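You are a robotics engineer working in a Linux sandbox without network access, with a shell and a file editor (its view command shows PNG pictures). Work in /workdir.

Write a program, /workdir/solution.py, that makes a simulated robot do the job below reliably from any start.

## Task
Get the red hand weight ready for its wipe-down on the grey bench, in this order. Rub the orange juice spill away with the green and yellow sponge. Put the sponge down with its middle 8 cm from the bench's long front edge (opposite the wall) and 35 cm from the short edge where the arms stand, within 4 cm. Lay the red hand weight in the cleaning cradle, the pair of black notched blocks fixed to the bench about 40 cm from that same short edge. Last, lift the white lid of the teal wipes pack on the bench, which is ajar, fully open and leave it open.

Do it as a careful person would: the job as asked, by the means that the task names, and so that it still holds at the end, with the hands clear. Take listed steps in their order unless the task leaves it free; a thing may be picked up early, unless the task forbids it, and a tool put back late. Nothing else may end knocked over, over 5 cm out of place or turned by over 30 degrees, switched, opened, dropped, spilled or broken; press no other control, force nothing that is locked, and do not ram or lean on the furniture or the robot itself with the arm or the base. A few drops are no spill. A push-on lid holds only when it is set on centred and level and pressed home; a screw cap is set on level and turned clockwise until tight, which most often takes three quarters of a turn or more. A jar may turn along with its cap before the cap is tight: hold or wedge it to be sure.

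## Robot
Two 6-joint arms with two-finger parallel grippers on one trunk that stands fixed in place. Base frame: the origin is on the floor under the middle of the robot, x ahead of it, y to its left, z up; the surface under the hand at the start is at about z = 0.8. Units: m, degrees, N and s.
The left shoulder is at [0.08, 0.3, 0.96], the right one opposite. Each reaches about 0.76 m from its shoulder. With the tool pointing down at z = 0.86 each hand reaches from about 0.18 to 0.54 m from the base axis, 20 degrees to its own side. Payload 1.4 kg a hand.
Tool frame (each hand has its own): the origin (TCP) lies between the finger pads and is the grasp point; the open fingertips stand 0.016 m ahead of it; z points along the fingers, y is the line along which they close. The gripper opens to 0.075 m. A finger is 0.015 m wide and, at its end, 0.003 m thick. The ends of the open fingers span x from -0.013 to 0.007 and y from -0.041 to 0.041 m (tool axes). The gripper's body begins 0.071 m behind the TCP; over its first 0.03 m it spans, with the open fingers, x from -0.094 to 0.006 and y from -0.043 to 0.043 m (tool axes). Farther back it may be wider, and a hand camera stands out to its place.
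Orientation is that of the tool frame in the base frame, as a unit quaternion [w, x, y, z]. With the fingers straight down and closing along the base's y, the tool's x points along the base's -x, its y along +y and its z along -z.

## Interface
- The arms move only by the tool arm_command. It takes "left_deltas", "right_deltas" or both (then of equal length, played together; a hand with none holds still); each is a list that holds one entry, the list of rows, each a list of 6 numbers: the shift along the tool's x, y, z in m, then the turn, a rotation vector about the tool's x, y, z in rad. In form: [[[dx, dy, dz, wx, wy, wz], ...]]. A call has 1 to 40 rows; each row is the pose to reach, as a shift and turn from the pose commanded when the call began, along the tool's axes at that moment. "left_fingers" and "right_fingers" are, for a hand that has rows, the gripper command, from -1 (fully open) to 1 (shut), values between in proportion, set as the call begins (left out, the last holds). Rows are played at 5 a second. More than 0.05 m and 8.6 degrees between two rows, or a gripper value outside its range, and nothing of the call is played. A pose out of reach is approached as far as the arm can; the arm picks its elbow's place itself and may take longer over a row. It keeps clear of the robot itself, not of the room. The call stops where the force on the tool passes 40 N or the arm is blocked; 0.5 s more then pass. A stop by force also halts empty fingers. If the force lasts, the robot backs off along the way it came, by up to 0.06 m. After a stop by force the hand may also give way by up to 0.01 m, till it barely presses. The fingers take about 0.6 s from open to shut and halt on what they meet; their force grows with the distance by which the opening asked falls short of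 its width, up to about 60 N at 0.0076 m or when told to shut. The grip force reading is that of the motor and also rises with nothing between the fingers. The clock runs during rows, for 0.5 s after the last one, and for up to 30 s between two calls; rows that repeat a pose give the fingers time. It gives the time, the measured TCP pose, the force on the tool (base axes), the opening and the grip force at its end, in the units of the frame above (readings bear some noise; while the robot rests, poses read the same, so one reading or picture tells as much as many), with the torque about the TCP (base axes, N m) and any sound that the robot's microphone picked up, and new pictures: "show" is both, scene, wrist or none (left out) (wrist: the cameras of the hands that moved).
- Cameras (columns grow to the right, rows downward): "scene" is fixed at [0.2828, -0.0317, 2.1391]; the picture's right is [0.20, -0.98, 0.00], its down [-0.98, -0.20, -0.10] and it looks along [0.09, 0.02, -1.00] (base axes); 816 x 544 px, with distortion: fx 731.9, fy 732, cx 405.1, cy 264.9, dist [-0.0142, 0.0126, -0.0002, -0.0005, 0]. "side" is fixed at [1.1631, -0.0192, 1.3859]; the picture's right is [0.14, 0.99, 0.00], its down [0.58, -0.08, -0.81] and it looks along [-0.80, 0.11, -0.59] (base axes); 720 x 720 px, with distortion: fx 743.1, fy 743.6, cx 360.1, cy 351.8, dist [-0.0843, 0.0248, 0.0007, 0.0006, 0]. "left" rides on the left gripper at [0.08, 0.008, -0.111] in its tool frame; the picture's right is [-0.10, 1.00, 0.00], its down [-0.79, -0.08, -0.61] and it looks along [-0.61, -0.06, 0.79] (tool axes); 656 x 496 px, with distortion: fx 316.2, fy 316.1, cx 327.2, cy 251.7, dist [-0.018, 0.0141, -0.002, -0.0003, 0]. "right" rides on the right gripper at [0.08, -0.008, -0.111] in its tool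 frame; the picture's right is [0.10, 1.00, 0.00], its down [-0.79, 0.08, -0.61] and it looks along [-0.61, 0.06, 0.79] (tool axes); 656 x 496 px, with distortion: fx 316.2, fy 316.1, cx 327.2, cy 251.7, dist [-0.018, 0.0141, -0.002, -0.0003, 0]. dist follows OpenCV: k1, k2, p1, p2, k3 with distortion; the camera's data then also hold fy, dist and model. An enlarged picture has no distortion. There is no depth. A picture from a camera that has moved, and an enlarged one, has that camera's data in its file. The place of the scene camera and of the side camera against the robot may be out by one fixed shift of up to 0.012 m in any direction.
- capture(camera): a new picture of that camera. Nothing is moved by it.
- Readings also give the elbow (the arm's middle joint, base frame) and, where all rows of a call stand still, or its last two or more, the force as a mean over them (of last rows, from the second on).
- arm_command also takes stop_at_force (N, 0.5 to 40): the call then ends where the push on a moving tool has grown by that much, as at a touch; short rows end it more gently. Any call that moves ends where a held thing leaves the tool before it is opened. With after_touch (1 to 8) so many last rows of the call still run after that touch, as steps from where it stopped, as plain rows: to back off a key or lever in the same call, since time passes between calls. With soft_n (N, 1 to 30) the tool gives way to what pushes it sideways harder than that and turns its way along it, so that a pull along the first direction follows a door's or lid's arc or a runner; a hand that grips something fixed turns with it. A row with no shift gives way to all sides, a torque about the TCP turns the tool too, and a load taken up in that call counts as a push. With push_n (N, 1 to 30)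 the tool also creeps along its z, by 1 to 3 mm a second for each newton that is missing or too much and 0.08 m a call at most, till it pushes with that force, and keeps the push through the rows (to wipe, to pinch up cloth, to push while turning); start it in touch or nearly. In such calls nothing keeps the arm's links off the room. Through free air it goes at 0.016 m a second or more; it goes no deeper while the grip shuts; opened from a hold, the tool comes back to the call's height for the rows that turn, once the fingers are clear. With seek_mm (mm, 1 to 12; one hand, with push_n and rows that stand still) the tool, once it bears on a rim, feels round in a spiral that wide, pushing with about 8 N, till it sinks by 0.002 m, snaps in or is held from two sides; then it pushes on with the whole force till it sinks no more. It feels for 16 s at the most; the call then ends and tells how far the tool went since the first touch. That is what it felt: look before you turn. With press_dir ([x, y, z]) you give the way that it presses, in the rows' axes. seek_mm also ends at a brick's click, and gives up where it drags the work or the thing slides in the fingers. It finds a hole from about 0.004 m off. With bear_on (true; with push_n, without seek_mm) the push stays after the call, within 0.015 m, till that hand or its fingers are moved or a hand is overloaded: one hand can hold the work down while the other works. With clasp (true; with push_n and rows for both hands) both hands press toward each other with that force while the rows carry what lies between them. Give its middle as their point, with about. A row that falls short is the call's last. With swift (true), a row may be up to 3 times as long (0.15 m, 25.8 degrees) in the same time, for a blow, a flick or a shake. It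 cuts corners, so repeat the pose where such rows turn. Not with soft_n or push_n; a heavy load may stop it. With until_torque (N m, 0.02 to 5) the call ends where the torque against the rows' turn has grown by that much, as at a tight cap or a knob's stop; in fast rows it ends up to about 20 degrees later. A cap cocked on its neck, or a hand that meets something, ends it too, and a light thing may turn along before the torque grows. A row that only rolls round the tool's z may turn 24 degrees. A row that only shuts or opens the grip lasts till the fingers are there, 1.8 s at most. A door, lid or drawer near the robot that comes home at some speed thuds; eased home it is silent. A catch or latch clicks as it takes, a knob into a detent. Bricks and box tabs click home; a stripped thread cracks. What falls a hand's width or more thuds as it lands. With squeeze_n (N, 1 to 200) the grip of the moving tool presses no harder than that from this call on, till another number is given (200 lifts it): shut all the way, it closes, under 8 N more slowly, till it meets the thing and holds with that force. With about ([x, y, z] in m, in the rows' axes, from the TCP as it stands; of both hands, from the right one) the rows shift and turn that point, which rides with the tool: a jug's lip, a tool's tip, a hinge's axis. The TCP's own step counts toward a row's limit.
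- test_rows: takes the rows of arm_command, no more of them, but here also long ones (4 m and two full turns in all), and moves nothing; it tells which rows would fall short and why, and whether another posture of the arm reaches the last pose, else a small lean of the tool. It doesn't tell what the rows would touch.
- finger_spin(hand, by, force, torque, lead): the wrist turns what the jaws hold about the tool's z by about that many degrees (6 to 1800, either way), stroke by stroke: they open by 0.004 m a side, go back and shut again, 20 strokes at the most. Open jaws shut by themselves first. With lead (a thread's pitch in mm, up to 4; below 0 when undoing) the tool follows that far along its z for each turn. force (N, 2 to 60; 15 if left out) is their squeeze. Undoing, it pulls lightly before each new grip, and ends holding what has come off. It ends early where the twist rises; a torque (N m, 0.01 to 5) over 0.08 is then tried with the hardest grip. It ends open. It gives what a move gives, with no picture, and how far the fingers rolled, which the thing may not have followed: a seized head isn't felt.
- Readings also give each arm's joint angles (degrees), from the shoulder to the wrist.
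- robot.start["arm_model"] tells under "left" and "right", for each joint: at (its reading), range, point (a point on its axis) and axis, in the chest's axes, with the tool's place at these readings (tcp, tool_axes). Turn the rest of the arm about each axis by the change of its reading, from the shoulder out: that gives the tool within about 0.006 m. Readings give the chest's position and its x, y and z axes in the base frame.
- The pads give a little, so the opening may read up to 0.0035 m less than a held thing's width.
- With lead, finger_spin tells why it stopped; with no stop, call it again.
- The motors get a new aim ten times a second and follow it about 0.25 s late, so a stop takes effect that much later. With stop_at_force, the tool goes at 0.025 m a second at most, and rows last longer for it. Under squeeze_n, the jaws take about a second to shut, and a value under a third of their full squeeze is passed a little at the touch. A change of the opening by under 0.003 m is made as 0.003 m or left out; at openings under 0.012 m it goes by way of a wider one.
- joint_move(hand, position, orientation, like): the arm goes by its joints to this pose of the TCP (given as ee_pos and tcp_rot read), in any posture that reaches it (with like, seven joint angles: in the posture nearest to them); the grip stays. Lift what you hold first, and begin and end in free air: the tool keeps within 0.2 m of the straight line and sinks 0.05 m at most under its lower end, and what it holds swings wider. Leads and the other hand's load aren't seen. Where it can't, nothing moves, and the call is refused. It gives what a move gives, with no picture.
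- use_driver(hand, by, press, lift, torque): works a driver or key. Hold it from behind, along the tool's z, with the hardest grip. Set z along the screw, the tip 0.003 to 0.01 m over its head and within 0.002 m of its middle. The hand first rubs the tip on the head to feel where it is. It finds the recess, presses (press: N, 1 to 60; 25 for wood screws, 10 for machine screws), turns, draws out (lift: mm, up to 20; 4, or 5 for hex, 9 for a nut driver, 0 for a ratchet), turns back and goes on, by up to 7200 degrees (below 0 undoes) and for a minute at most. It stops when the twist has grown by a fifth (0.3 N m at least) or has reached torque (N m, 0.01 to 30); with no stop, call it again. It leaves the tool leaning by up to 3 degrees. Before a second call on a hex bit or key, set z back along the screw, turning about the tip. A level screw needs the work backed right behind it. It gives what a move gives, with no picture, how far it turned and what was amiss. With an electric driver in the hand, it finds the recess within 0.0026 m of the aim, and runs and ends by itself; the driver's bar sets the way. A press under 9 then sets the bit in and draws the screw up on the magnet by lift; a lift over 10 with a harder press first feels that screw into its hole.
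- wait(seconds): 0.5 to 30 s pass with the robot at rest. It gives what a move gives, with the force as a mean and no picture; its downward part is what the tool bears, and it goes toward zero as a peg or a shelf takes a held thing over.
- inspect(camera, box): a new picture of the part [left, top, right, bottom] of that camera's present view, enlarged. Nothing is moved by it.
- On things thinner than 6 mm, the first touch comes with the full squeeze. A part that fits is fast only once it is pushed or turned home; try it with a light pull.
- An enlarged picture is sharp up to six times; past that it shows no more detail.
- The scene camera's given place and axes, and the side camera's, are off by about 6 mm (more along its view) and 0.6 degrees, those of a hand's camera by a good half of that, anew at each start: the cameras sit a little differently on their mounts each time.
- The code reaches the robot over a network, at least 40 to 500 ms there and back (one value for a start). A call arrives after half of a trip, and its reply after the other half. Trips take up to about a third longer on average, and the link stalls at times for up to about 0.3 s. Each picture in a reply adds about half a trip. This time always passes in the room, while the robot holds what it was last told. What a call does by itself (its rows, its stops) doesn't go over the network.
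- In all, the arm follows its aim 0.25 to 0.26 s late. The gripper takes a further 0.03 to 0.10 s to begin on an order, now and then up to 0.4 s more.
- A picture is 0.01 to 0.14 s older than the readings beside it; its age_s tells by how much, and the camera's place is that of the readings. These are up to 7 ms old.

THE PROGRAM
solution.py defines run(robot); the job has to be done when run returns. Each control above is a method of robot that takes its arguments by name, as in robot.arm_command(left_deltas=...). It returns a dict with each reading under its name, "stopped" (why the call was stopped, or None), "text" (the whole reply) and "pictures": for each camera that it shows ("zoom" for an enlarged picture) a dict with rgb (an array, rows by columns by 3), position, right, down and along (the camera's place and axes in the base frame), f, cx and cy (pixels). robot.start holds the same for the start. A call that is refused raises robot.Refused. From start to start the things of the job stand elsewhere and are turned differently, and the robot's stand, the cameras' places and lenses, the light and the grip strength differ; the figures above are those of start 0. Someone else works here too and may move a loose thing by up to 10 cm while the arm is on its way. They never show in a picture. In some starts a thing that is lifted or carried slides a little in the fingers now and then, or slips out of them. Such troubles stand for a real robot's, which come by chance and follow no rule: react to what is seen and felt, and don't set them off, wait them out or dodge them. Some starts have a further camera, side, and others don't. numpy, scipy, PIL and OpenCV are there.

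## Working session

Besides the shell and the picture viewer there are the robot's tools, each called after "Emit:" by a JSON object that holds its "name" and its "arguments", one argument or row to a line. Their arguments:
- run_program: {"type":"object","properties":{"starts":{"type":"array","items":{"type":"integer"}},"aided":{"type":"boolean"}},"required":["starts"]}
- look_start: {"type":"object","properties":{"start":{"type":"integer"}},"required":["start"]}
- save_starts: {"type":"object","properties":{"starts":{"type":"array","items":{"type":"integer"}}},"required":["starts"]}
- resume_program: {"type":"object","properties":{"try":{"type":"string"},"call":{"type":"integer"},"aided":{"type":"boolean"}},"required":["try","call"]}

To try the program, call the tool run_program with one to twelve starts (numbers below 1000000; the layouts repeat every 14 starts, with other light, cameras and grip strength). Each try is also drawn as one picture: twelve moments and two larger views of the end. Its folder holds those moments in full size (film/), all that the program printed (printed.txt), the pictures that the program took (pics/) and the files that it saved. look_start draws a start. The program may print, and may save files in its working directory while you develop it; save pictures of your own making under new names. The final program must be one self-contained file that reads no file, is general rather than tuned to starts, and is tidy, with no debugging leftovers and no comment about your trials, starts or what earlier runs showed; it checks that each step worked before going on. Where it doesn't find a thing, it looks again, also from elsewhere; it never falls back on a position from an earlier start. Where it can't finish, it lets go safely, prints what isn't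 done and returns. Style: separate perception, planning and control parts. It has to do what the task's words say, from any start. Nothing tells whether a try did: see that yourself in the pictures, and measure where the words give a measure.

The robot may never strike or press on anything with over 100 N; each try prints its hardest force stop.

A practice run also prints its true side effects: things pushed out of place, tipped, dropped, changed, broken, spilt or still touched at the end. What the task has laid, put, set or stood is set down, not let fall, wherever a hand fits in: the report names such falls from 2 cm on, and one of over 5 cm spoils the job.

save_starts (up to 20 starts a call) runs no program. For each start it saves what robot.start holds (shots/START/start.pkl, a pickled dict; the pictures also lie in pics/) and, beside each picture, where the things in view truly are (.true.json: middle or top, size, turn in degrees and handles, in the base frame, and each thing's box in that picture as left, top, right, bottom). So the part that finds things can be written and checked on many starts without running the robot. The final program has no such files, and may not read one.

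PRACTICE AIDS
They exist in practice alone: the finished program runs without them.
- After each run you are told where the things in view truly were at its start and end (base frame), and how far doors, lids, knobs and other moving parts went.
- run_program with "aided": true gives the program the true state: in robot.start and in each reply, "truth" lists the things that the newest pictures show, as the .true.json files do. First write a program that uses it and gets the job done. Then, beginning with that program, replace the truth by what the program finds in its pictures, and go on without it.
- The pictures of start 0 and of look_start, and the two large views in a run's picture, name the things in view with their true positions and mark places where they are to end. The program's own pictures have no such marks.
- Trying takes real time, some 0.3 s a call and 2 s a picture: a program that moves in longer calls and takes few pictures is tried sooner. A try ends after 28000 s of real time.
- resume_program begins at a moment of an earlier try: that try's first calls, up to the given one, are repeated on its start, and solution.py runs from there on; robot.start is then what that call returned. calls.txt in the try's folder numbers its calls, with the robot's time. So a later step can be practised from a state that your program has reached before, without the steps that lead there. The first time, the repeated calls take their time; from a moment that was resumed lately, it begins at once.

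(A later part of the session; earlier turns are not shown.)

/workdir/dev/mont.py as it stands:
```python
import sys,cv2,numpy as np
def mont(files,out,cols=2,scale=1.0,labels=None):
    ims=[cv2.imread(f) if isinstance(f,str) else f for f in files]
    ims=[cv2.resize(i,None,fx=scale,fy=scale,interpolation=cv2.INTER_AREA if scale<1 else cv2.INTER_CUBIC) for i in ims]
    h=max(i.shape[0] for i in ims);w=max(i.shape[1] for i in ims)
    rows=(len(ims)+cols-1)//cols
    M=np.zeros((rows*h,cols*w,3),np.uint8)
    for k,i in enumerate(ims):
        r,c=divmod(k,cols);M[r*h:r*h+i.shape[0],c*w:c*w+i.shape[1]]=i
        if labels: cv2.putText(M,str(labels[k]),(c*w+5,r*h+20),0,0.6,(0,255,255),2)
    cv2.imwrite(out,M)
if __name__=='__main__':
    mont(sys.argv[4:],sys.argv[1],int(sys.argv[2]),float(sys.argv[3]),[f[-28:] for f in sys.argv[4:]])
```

View /workdir/dev/m1.png

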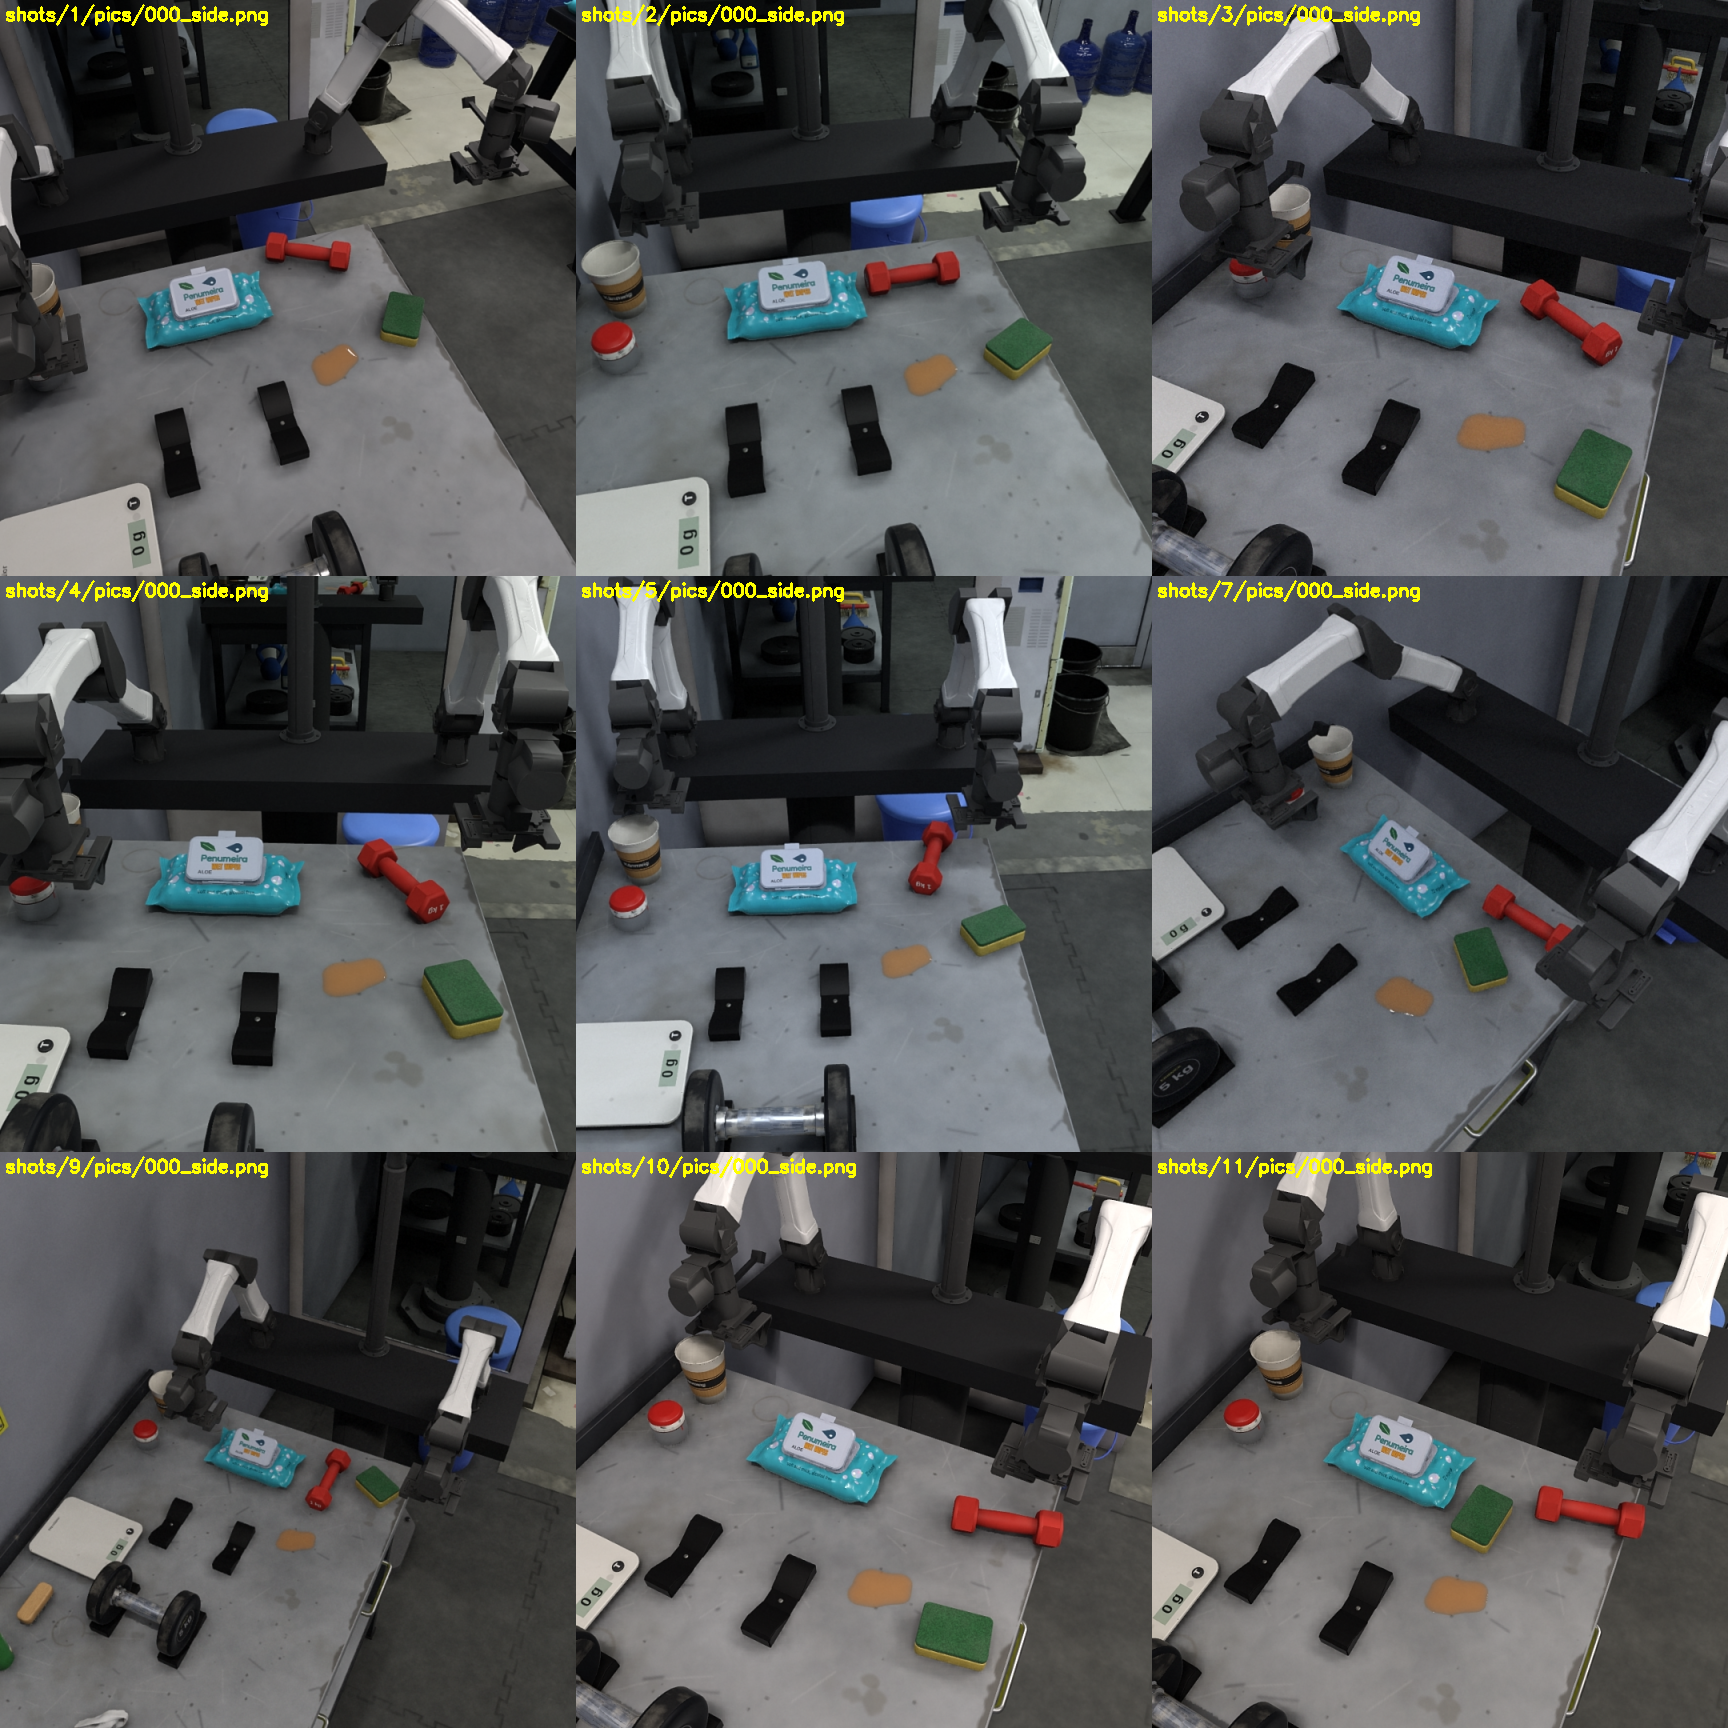

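View /workdir/dev/m2.png

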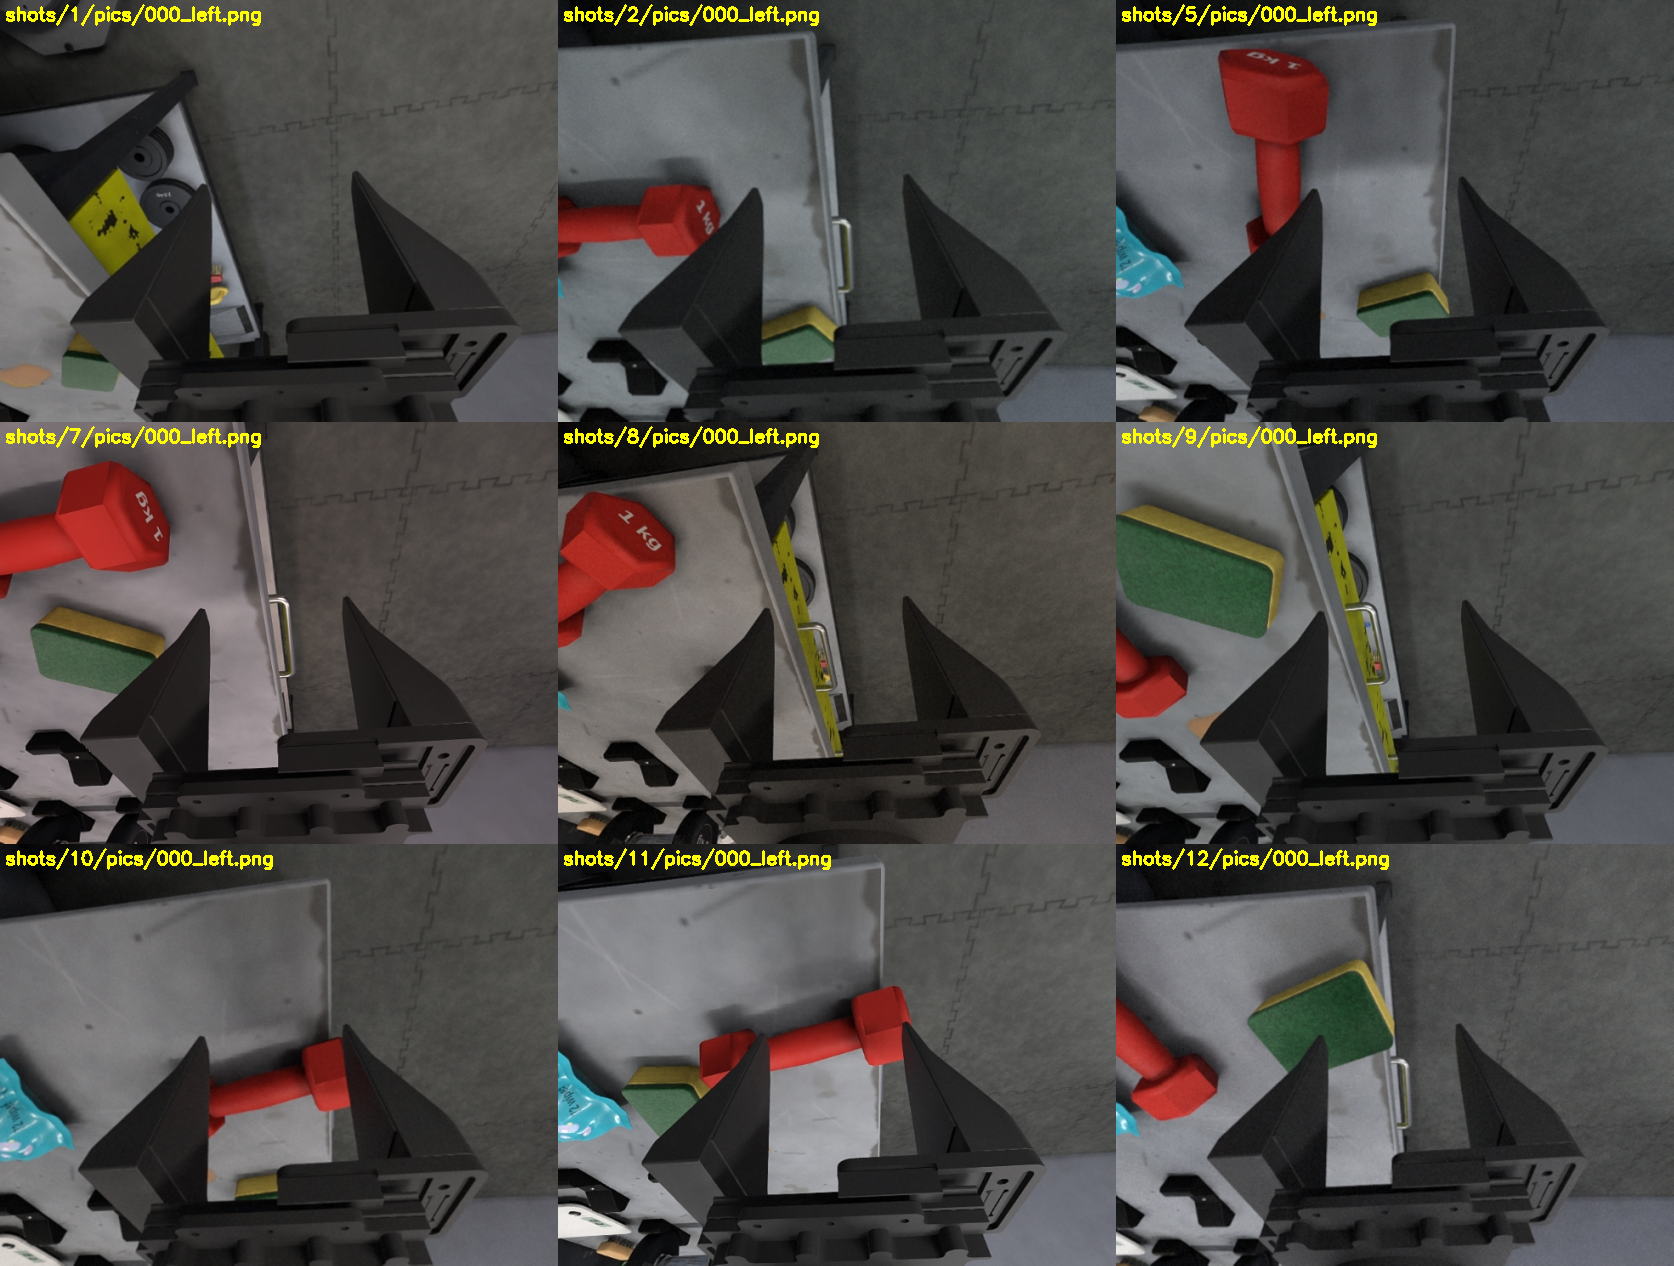

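```bash
cd /workdir; cat > solution.py <<'E'
import numpy as np, pickle, os, time
def proj(p,X):
    d=np.array(X)-p['position']; z=d@p['along']
    return np.array([p['cx']+p['f']*(d@p['right'])/z,p['cy']+p['f']*(d@p['down'])/z]),z
def run(robot):
    print(os.getcwd(), os.listdir('.'), [a for a in dir(robot) if not a.startswith('_')])
    s=robot.start
    T={t['name']:t for t in s['truth']} if isinstance(s['truth'],list) else s['truth']
    print(T.keys())
    out=[]
    for cam in ['scene','side']:
        p=s['pictures'][cam]
        for n,X,r in [('cradle',T['right cleaning cradle']['top'],0.13),('pack',T['wipes pack']['centre'],0.13),('w',T['hand weight']['centre'],0.1),('hand',np.array(s['left_ee_pos'])+[0.03,0,0.08],0.16)]:
            u,z=proj(p,X); h=r*p['f']/z
            H,W=p['rgb'].shape[:2]
            box=[int(max(0,u[0]-h)),int(max(0,u[1]-h)),int(min(W,u[0]+h)),int(min(H,u[1]+h))]
            r=robot.inspect(camera=cam,box=box)
            print(cam,n,box,r['text'],{a:(b.shape if a=='rgb' else b) for a,b in r['pictures']['zoom'].items()})
            out.append(r)
    r=robot.arm_command(left_deltas=[[[0,0,-0.03*k,0,0,0] for k in range(1,5)]],right_deltas=[[[0,0,-0.03*k,0,0,0] for k in range(1,5)]],show='both')
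    print(r['text']); print(r.keys()); out.append(r)
    r=robot.wait(seconds=1); print(r['text'])
    r=robot.test_rows(left_deltas=[[[-0.1*k,0,0,0,0,0] for k in range(1,5)]]); print(r)
    pickle.dump(out,open('out.pkl','wb'))
E
```

```text
(no output)
```

Emit:
{"name": "run_program", "arguments": {
  "starts": [0],
  "aided": true
}}

```text
start 0: the program ran to its end; ended at 4 s after 11 calls; force stops 0; side effects: sponge was laid on the spill, not wiped over it; picture: runs/002_start0/film.png
truly, at the start (base frame, m): sponge middle [0.564, 0.278, 0.816]; hand weight middle [0.441, 0.162, 0.826], turned -100.0 degrees; right cleaning cradle top [0.68, -0.06, 0.804], turned 90.0 degrees; bench wipes pack lid middle [0.437, -0.045, 0.873], turned to 30.0 degrees (shut 0.0, open 150.0); dial middle [0.48, -0.33, 0.848], turned to 0.0 degrees (shut 0.0, open 355.0); kitchen timer middle [0.48, -0.33, 0.817], turned -180.0 degrees; paper cup middle [0.36, -0.33, 0.856], turned 90.0 degrees; wet wipe middle [0.43, -0.045, 0.834], its own corners [[0.448, 0.035, 0.833], [0.412, 0.035, 0.834], [0.412, -0.125, 0.834], [0.448, -0.125, 0.833]], 39% lying open; kitchen scale tare button middle [0.745, -0.214, 0.819], slid to -0.0 (shut 0.0, open 0.002); wipes pack middle [0.43, -0.045, 0.823], turned 180.0 degrees; kitchen scale middle [0.8, -0.3, 0.809], turned 180.0 degrees; right bench drawer middle [0.577, 0.17, 0.66], slid to 0.0 (shut 0.0, open 0.36)
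truly, at the end (base frame, m): sponge middle [0.564, 0.278, 0.816]; hand weight middle [0.441, 0.162, 0.826], turned -100.0 degrees; right cleaning cradle top [0.68, -0.06, 0.804], turned 90.0 degrees; bench wipes pack lid middle [0.437, -0.045, 0.873], turned to 30.0 degrees (shut 0.0, open 150.0); dial middle [0.48, -0.33, 0.848], turned to 0.0 degrees (shut 0.0, open 355.0); kitchen timer middle [0.48, -0.33, 0.817], turned -180.0 degrees; paper cup middle [0.36, -0.33, 0.856], turned 90.0 degrees; wet wipe middle [0.43, -0.045, 0.834], its own corners [[0.448, 0.035, 0.833], [0.412, 0.035, 0.834], [0.412, -0.125, 0.834], [0.448, -0.125, 0.833]], 39% lying open; wipes pack middle [0.43, -0.045, 0.823], turned 180.0 degrees; kitchen scale tare button middle [0.745, -0.214, 0.819], slid to -0.0 (shut 0.0, open 0.002); kitchen scale middle [0.8, -0.3, 0.809], turned 180.0 degrees; right bench drawer middle [0.577, 0.17, 0.66], slid to 0.0 (shut 0.0, open 0.36)
truly, parts that move: bench wipes pack lid turns from 0 (shut) to 150 (open) degrees: 30 at the start, 30 to 30 on the way, 30 at the end; dial turns from 0 (shut) to 355 (open) degrees: 0 at the start, 0 to 0 on the way, 0 at the end; kitchen scale tare button slides from 0 (shut) to 2 (open) mm: -0 at the start, -0 to -0 on the way, -0 at the end; right bench drawer slides from 0 (shut) to 360 (open) mm: 0 at the start, 0 to 0 on the way, 0 at the end
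 0.0], [0.0, 1.0, 0.0], [0.0, 0.0, 1.0]]
{'stopped': None, 'text': 'left hand would fall short: row 1, 2, 3, 4 (row 1: joint 4 at its end (1 is at the shoulder); short by 0.017 m and 0.0 degrees; no clear posture reaches the last pose from here)', 'left hand would fall short': 'row 1, 2, 3, 4 (row 1: joint 4 at its end (1 is at the shoulder); short by 0.017 m and 0.0 degrees; no clear posture reaches the last pose from here)', 'truth': [{'name': 'sponge', 'centre': [0.564, 0.278, 0.816], 'corners': [[0.522, 0.244, 0.803], [0.579, 0.226, 0.803], [0.606, 0.312, 0.817], [0.549, 0.33, 0.803]], 'top_z': 0.832}, {'name': 'hand weight', 'centre': [0.441, 0.162, 0.826], 'size': [0.06, 0.164, 0.052], 'yaw': -100.0, 'tilt': 0, 'foot_top_z': [0.8, 0.852]}, {'name': 'right cleaning cradle', 'top': [0.68, -0.06, 0.804], 'size': [0.22, 0.13], 'yaw': 90.0}, {'name': 'bench wipes pack lid', 'centre': [0.437, -0.045, 0.873], 'handles': [[0.399, -0.045, 0.893]], 'moves': 'turns', 'axis': [0.0, 1.0, 0.0], 'pivot': [0.467, -0.045, 0.85], 'now': 30.0, 'shut_open': [0.0, 150.0]}, {'name': 'dial', 'centre': [0.48, -0.33, 0.848], 'moves': 'turns', 'axis': [0.0, 0.0, -1.0], 'pivot': [0.48, -0.33, 0.839], 'now': 0.0, 'shut_open': [0.0, 355.0]}, {'name': 'kitchen timer', 'centre': [0.48, -0.33, 0.817], 'size': [0.062, 0.062, 0.034], 'yaw': -180.0, 'tilt': 0, 'foot_top_z': [0.8, 0.834]}, {'name': 'paper cup', 'centre': [0.36, -0.33, 0.856], 'size': [0.09, 0.088, 0.112], 'yaw': 90.0, 'tilt': 0, 'foot_top_z': [0.8, 0.912]}, {'name': 'wet wipe', 'centre': [0.43, -0.045, 0.834], 'corners': [[0.403, 0.035, 0.833], [0.403, -0.125, 0.833], [0.457, -0.125, 0.833], [0.457, 0.035, 0.833]], 'top_z': 0.834, 'own_corners': [[0.448, 0.035, 0.833], [0.412, 0.035, 0.834], [0.412, -0.125, 0.834], [0.448, -0.125, 0.833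]], 'lies_open': 0.39}, {'name': 'wipes pack', 'centre': [0.43, -0.045, 0.823], 'size': [0.114, 0.224, 0.047], 'yaw': 180.0, 'tilt': 0, 'foot_top_z': [0.8, 0.847]}, {'name': 'kitchen scale tare button', 'centre': [0.745, -0.214, 0.819], 'handles': [[0.745, -0.214, 0.821]], 'moves': 'slides', 'axis': [0.0, 0.0, -1.0], 'now': -0.0, 'shut_open': [0.0, 0.002]}, {'name': 'kitchen scale', 'centre': [0.8, -0.3, 0.809], 'size': [0.17, 0.22, 0.018], 'yaw': 180.0, 'tilt': 0, 'foot_top_z': [0.8, 0.818]}, {'name': 'right bench drawer', 'centre': [0.577, 0.17, 0.66], 'handles': [[0.577, 0.355, 0.69]], 'moves': 'slides', 'axis': [0.0, 1.0, 0.0], 'now': 0.0, 'shut_open': [0.0, 0.36]}], 'pictures': {}}
```

```bash
cd /workdir; ls -R runs | head -50; cut -c1-700 runs/002_start0/printed.txt | head -70; cat runs/002_start0/calls.txt | cut -c1-200
```

```text
runs:
002_start0

runs/002_start0:
calls.txt
film
film.png
out.pkl
pics
printed.txt
solution.py

runs/002_start0/film:
00_0s.png
01_0s.png
02_0s.png
03_2s.png
04_2s.png
05_2s.png
06_2s.png
07_2s.png
08_2s.png
09_4s.png
10_4s.png
11_4s.png

runs/002_start0/pics:
000_left.json
000_left.png
000_right.json
000_right.png
000_scene.json
000_scene.png
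000_side.json
000_side.png
001_zoom.json
001_zoom.png
002_zoom.json
002_zoom.png
003_zoom.json
003_zoom.png
004_zoom.json
004_zoom.png
005_zoom.json
005_zoom.png
006_zoom.json
006_zoom.png
007_zoom.json
007_zoom.png
008_zoom.json
/workdir/runs/002_start0 ['.link', 'solution.py', 'printed.txt', 'pics'] ['Refused', 'start']
dict_keys(['sponge', 'hand weight', 'right cleaning cradle', 'bench wipes pack lid', 'dial', 'kitchen timer', 'paper cup', 'wet wipe', 'kitchen scale tare button', 'wipes pack', 'kitchen scale', 'right bench drawer'])
scene cradle [392, 58, 532, 198] 3.86 times; it has an f, cx and cy of its own {'position': array([ 0.2828, -0.0317,  2.1391]), 'right': array([ 0.1995, -0.9799,  0.    ]), 'down': array([-0.9754, -0.1986, -0.0954]), 'along': array([ 0.0935,  0.019 , -0.9954]), 'f': 2827.3, 'cx': 187.6, 'cy': 800.0, 'age_s': 0.09, 'rgb': (542, 816, 3)}
scene pack [356, 184, 500, 328] 3.76 times; it has an f, cx and cy of its own {'position': array([ 0.2828, -0.0317,  2.1391]), 'right': array([ 0.1995, -0.9799,  0.    ]), 'down': array([-0.9754, -0.1986, -0.0954]), 'along': array([ 0.0935,  0.019 , -0.9954]), 'f': 2753.9, 'cx': 321.7, 'cy': 304.3, 'age_s': 0.124, 'rgb': (542, 816, 3)}
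scene w [262, 172, 372, 282] 4.92 times; it has an f, cx and cy of its own {'position': array([ 0.2828, -0.0317,  2.1391]), 'right': array([ 0.1995, -0.9799,  0.    ]), 'down': array([-0.9754, -0.1986, -0.0954]), 'along': array([ 0.0935,  0.019 , -0.9954]), 'f': 3604.0, 'cx': 842.0, 'cy': 457.5, 'age_s': 0.091, 'rgb': (542, 816, 3)}
scene hand [123, 106, 321, 304] 2.73 times; it has an f, cx and cy of its own {'position': array([ 0.2828, -0.0317,  2.1391]), 'right': array([ 0.1995, -0.9799,  0.    ]), 'down': array([-0.9754, -0.1986, -0.0954]), 'along': array([ 0.0935,  0.019 , -0.9954]), 'f': 1999.8, 'cx': 908.8, 'cy': 434.7, 'age_s': 0.088, 'rgb': (542, 816, 3)}
side cradle [115, 414, 382, 681] 2.62 times; it has an f, cx and cy of its own {'position': array([ 1.1631, -0.0192,  1.3859]), 'right': array([0.1409, 0.99  , 0.    ]), 'down': array([ 0.5835, -0.083 , -0.8079]), 'along': array([-0.7998,  0.1138, -0.5893]), 'f': 1947.2, 'cx': 660.3, 'cy': -163.1, 'age_s': 0.066, 'rgb': (720, 720, 3)}
side pack [149, 269, 361, 481] 3.36 times; it has an f, cx and cy of its own {'position': array([ 1.1631, -0.0192,  1.3859]), 'right': array([0.1409, 0.99  , 0.    ]), 'down': array([ 0.5835, -0.083 , -0.8079]), 'along': array([-0.7998,  0.1138, -0.5893]), 'f': 2498.9, 'cx': 716.8, 'cy': 281.2, 'age_s': 0.109, 'rgb': (720, 720, 3)}
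side w [342, 284, 502, 444] 4.48 times; it has an f, cx and cy of its own {'position': array([ 1.1631, -0.0192,  1.3859]), 'right': array([0.1409, 0.99  , 0.    ]), 'down': array([ 0.5835, -0.083 , -0.8079]), 'along': array([-0.7998,  0.1138, -0.5893]), 'f': 3332.8, 'cx': 81.1, 'cy': 305.1, 'age_s': 0.096, 'rgb': (720, 720, 3)}
side hand [405, 114, 678, 388] 2.57 times; it has an f, cx and cy of its own {'position': array([ 1.1631, -0.0192,  1.3859]), 'right': array([0.1409, 0.99  , 0.    ]), 'down': array([ 0.5835, -0.083 , -0.8079]), 'along': array([-0.7998,  0.1138, -0.5893]), 'f': 1908.6, 'cx': -115.5, 'cy': 625.4, 'age_s': 0.083, 'rgb': (720, 720, 3)}
clock: 2.0
left_ee_pos: [0.397, 0.3009, 0.9419]
left_tcp_rot: [-0.004, -0.001, 1.0, -0.004]
left_wrist_force: [-0.6, 0.3, -2.1]
left_wrist_torque: [0.01, -0.04, 0.0]
left_width: 0.0751
left_finger_force: 0.0
left_joint angles: [-0.4, 24.9, 0.0, 82.9, 72.7, 89.5, -0.3]
left_elbow: [0.191, 0.301, 1.1991]
right_ee_pos: [0.496, -0.3008, 0.9321]
right_tcp_rot: [0.005, 0.0, 1.0, 0.003]
right_wrist_force: [9.3, 0.4, 3.1]
right_wrist_torque: [0.01, 0.1, 0.02]
right_width: 0.0751
right_finger_force: 0.1
right_joint angles: [-0.2, 52.9, 0.0, 38.5, 87.9, 89.7, -0.2]
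right_elbow: [0.2909, -0.301, 1.1191]
right hand out of reach, approached as far as the arm can: row 2 (row 2: joint 4 at its end (1 is at the shoulder); short by 0.015 m and 0.0 degrees)
left joints allow a turn about the tool's z of: [120.0, -120.0]
right joints allow a turn about the tool's z of: [120.0, -120.0]
chest position: [-0.0, -0.0001, 0.9598]
chest axes: [[1.0, 0.0, 0.0], [0.0, 1.0, 0.0], [0.0, 0.0, 1.0]]
dict_keys(['stopped', 'text', 'clock', 'left_ee_pos', 'left_tcp_rot', 'left_wrist_force', 'left_wrist_torque', 'left_width', 'left_finger_force', 'left_joint angles', 'left_elbow', 'right_ee_pos', 'right_tcp_rot', 'right_wrist_force', 'right_wrist_torque', 'right_width', 'right_finger_force', 'right_joint angles', 'right_elbow', 'right hand out of reach, approached as far as the arm can', "left joints allow a turn about the tool's z of", "right joints allow a turn about the tool's z of", 'chest position', 'chest axes', 'truth', 'pictures'])
clock: 3.7
left_ee_pos: [0.3971, 0.3008, 0.942]
left_tcp_rot: [-0.003, -0.001, 1.0, -0.004]
left_wrist_force: [0.5, -0.5, -1.1]
left_mean force: [0.3, 0.1, -1.98]
left_wrist_torque: [-0.04, -0.02, 0.0]
left_width: 0.0751
left_finger_force: 0.1
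left_joint angles: [-0.4, 24.9, 0.0, 82.8, 72.7, 89.5, -0.3]
left_elbow: [0.191, 0.301, 1.1991]
right_ee_pos: [0.4954, -0.3007, 0.9314]
right_tcp_rot: [0.004, 0.0, 1.0, 0.003]
right_wrist_force: [2.2, 0.1, 0.6]
right_mean force: [2.57, 0.12, 1.17]
right_wrist_torque: [0.0, 0.04, 0.01]
right_width: 0.0751
right_finger_force: 0.0
right_joint angles: [-0.2, 52.9, 0.0, 38.8, 87.7, 89.7, -0.3]
right_elbow: [0.2909, -0.301, 1.1191]
chest position: [-0.0, -0.0001, 0.9598]
chest axes: [[1.0, 0.0, 0.0], [0.0, 1.0, 0.0], [0.0, 0.0, 1.0]]
{'stopped': None, 'text': 'left hand would fall short: row 1, 2, 3, 4 (row 1: joint 4 at its end (1 is at the shoulder); short by 0.017 m and 0.0 degrees; no clear posture reaches the last pose from here)', 'left hand would fall short': 'row 1, 2, 3, 4 (row 1: joint 4 at its end (1 is at the shoulder); short by 0.017 m and 0.0 degrees; no clear posture reaches the last pose from here)', 'truth': [{'name': 'sponge', 'centre': [0.564, 0.278, 0.816], 'corners': [[0.522, 0.244, 0.803], [0.579, 0.226, 0.803], [0.606, 0.312, 0.817], [0.549, 0.33, 0.803]], 'top_z': 0.832}, {'name': 'hand weight', 'centre': [0.441, 0.162, 0.826], 'size': [0.06, 0.164, 0.052], 'yaw': -100.0, 'tilt': 0, 'foot_top_z': 
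1 0.1 s inspect
2 0.2 s inspect
3 0.3 s inspect
4 0.5 s inspect
5 0.6 s inspect
6 0.7 s inspect
7 0.8 s inspect
8 0.9 s inspect
9 2.0 s arm_command
10 3.7 s wait
11 3.8 s test_rows
```

```bash
cd /workdir; python3 dev/mont.py dev/m1.png 2 1 runs/002_start0/pics/00{1,2,3,4}_zoom.png;python3 dev/mont.py dev/m2.png 2 0.9 runs/002_start0/pics/00{5,6,7,8}_zoom.png
```

```text
(no output)
```

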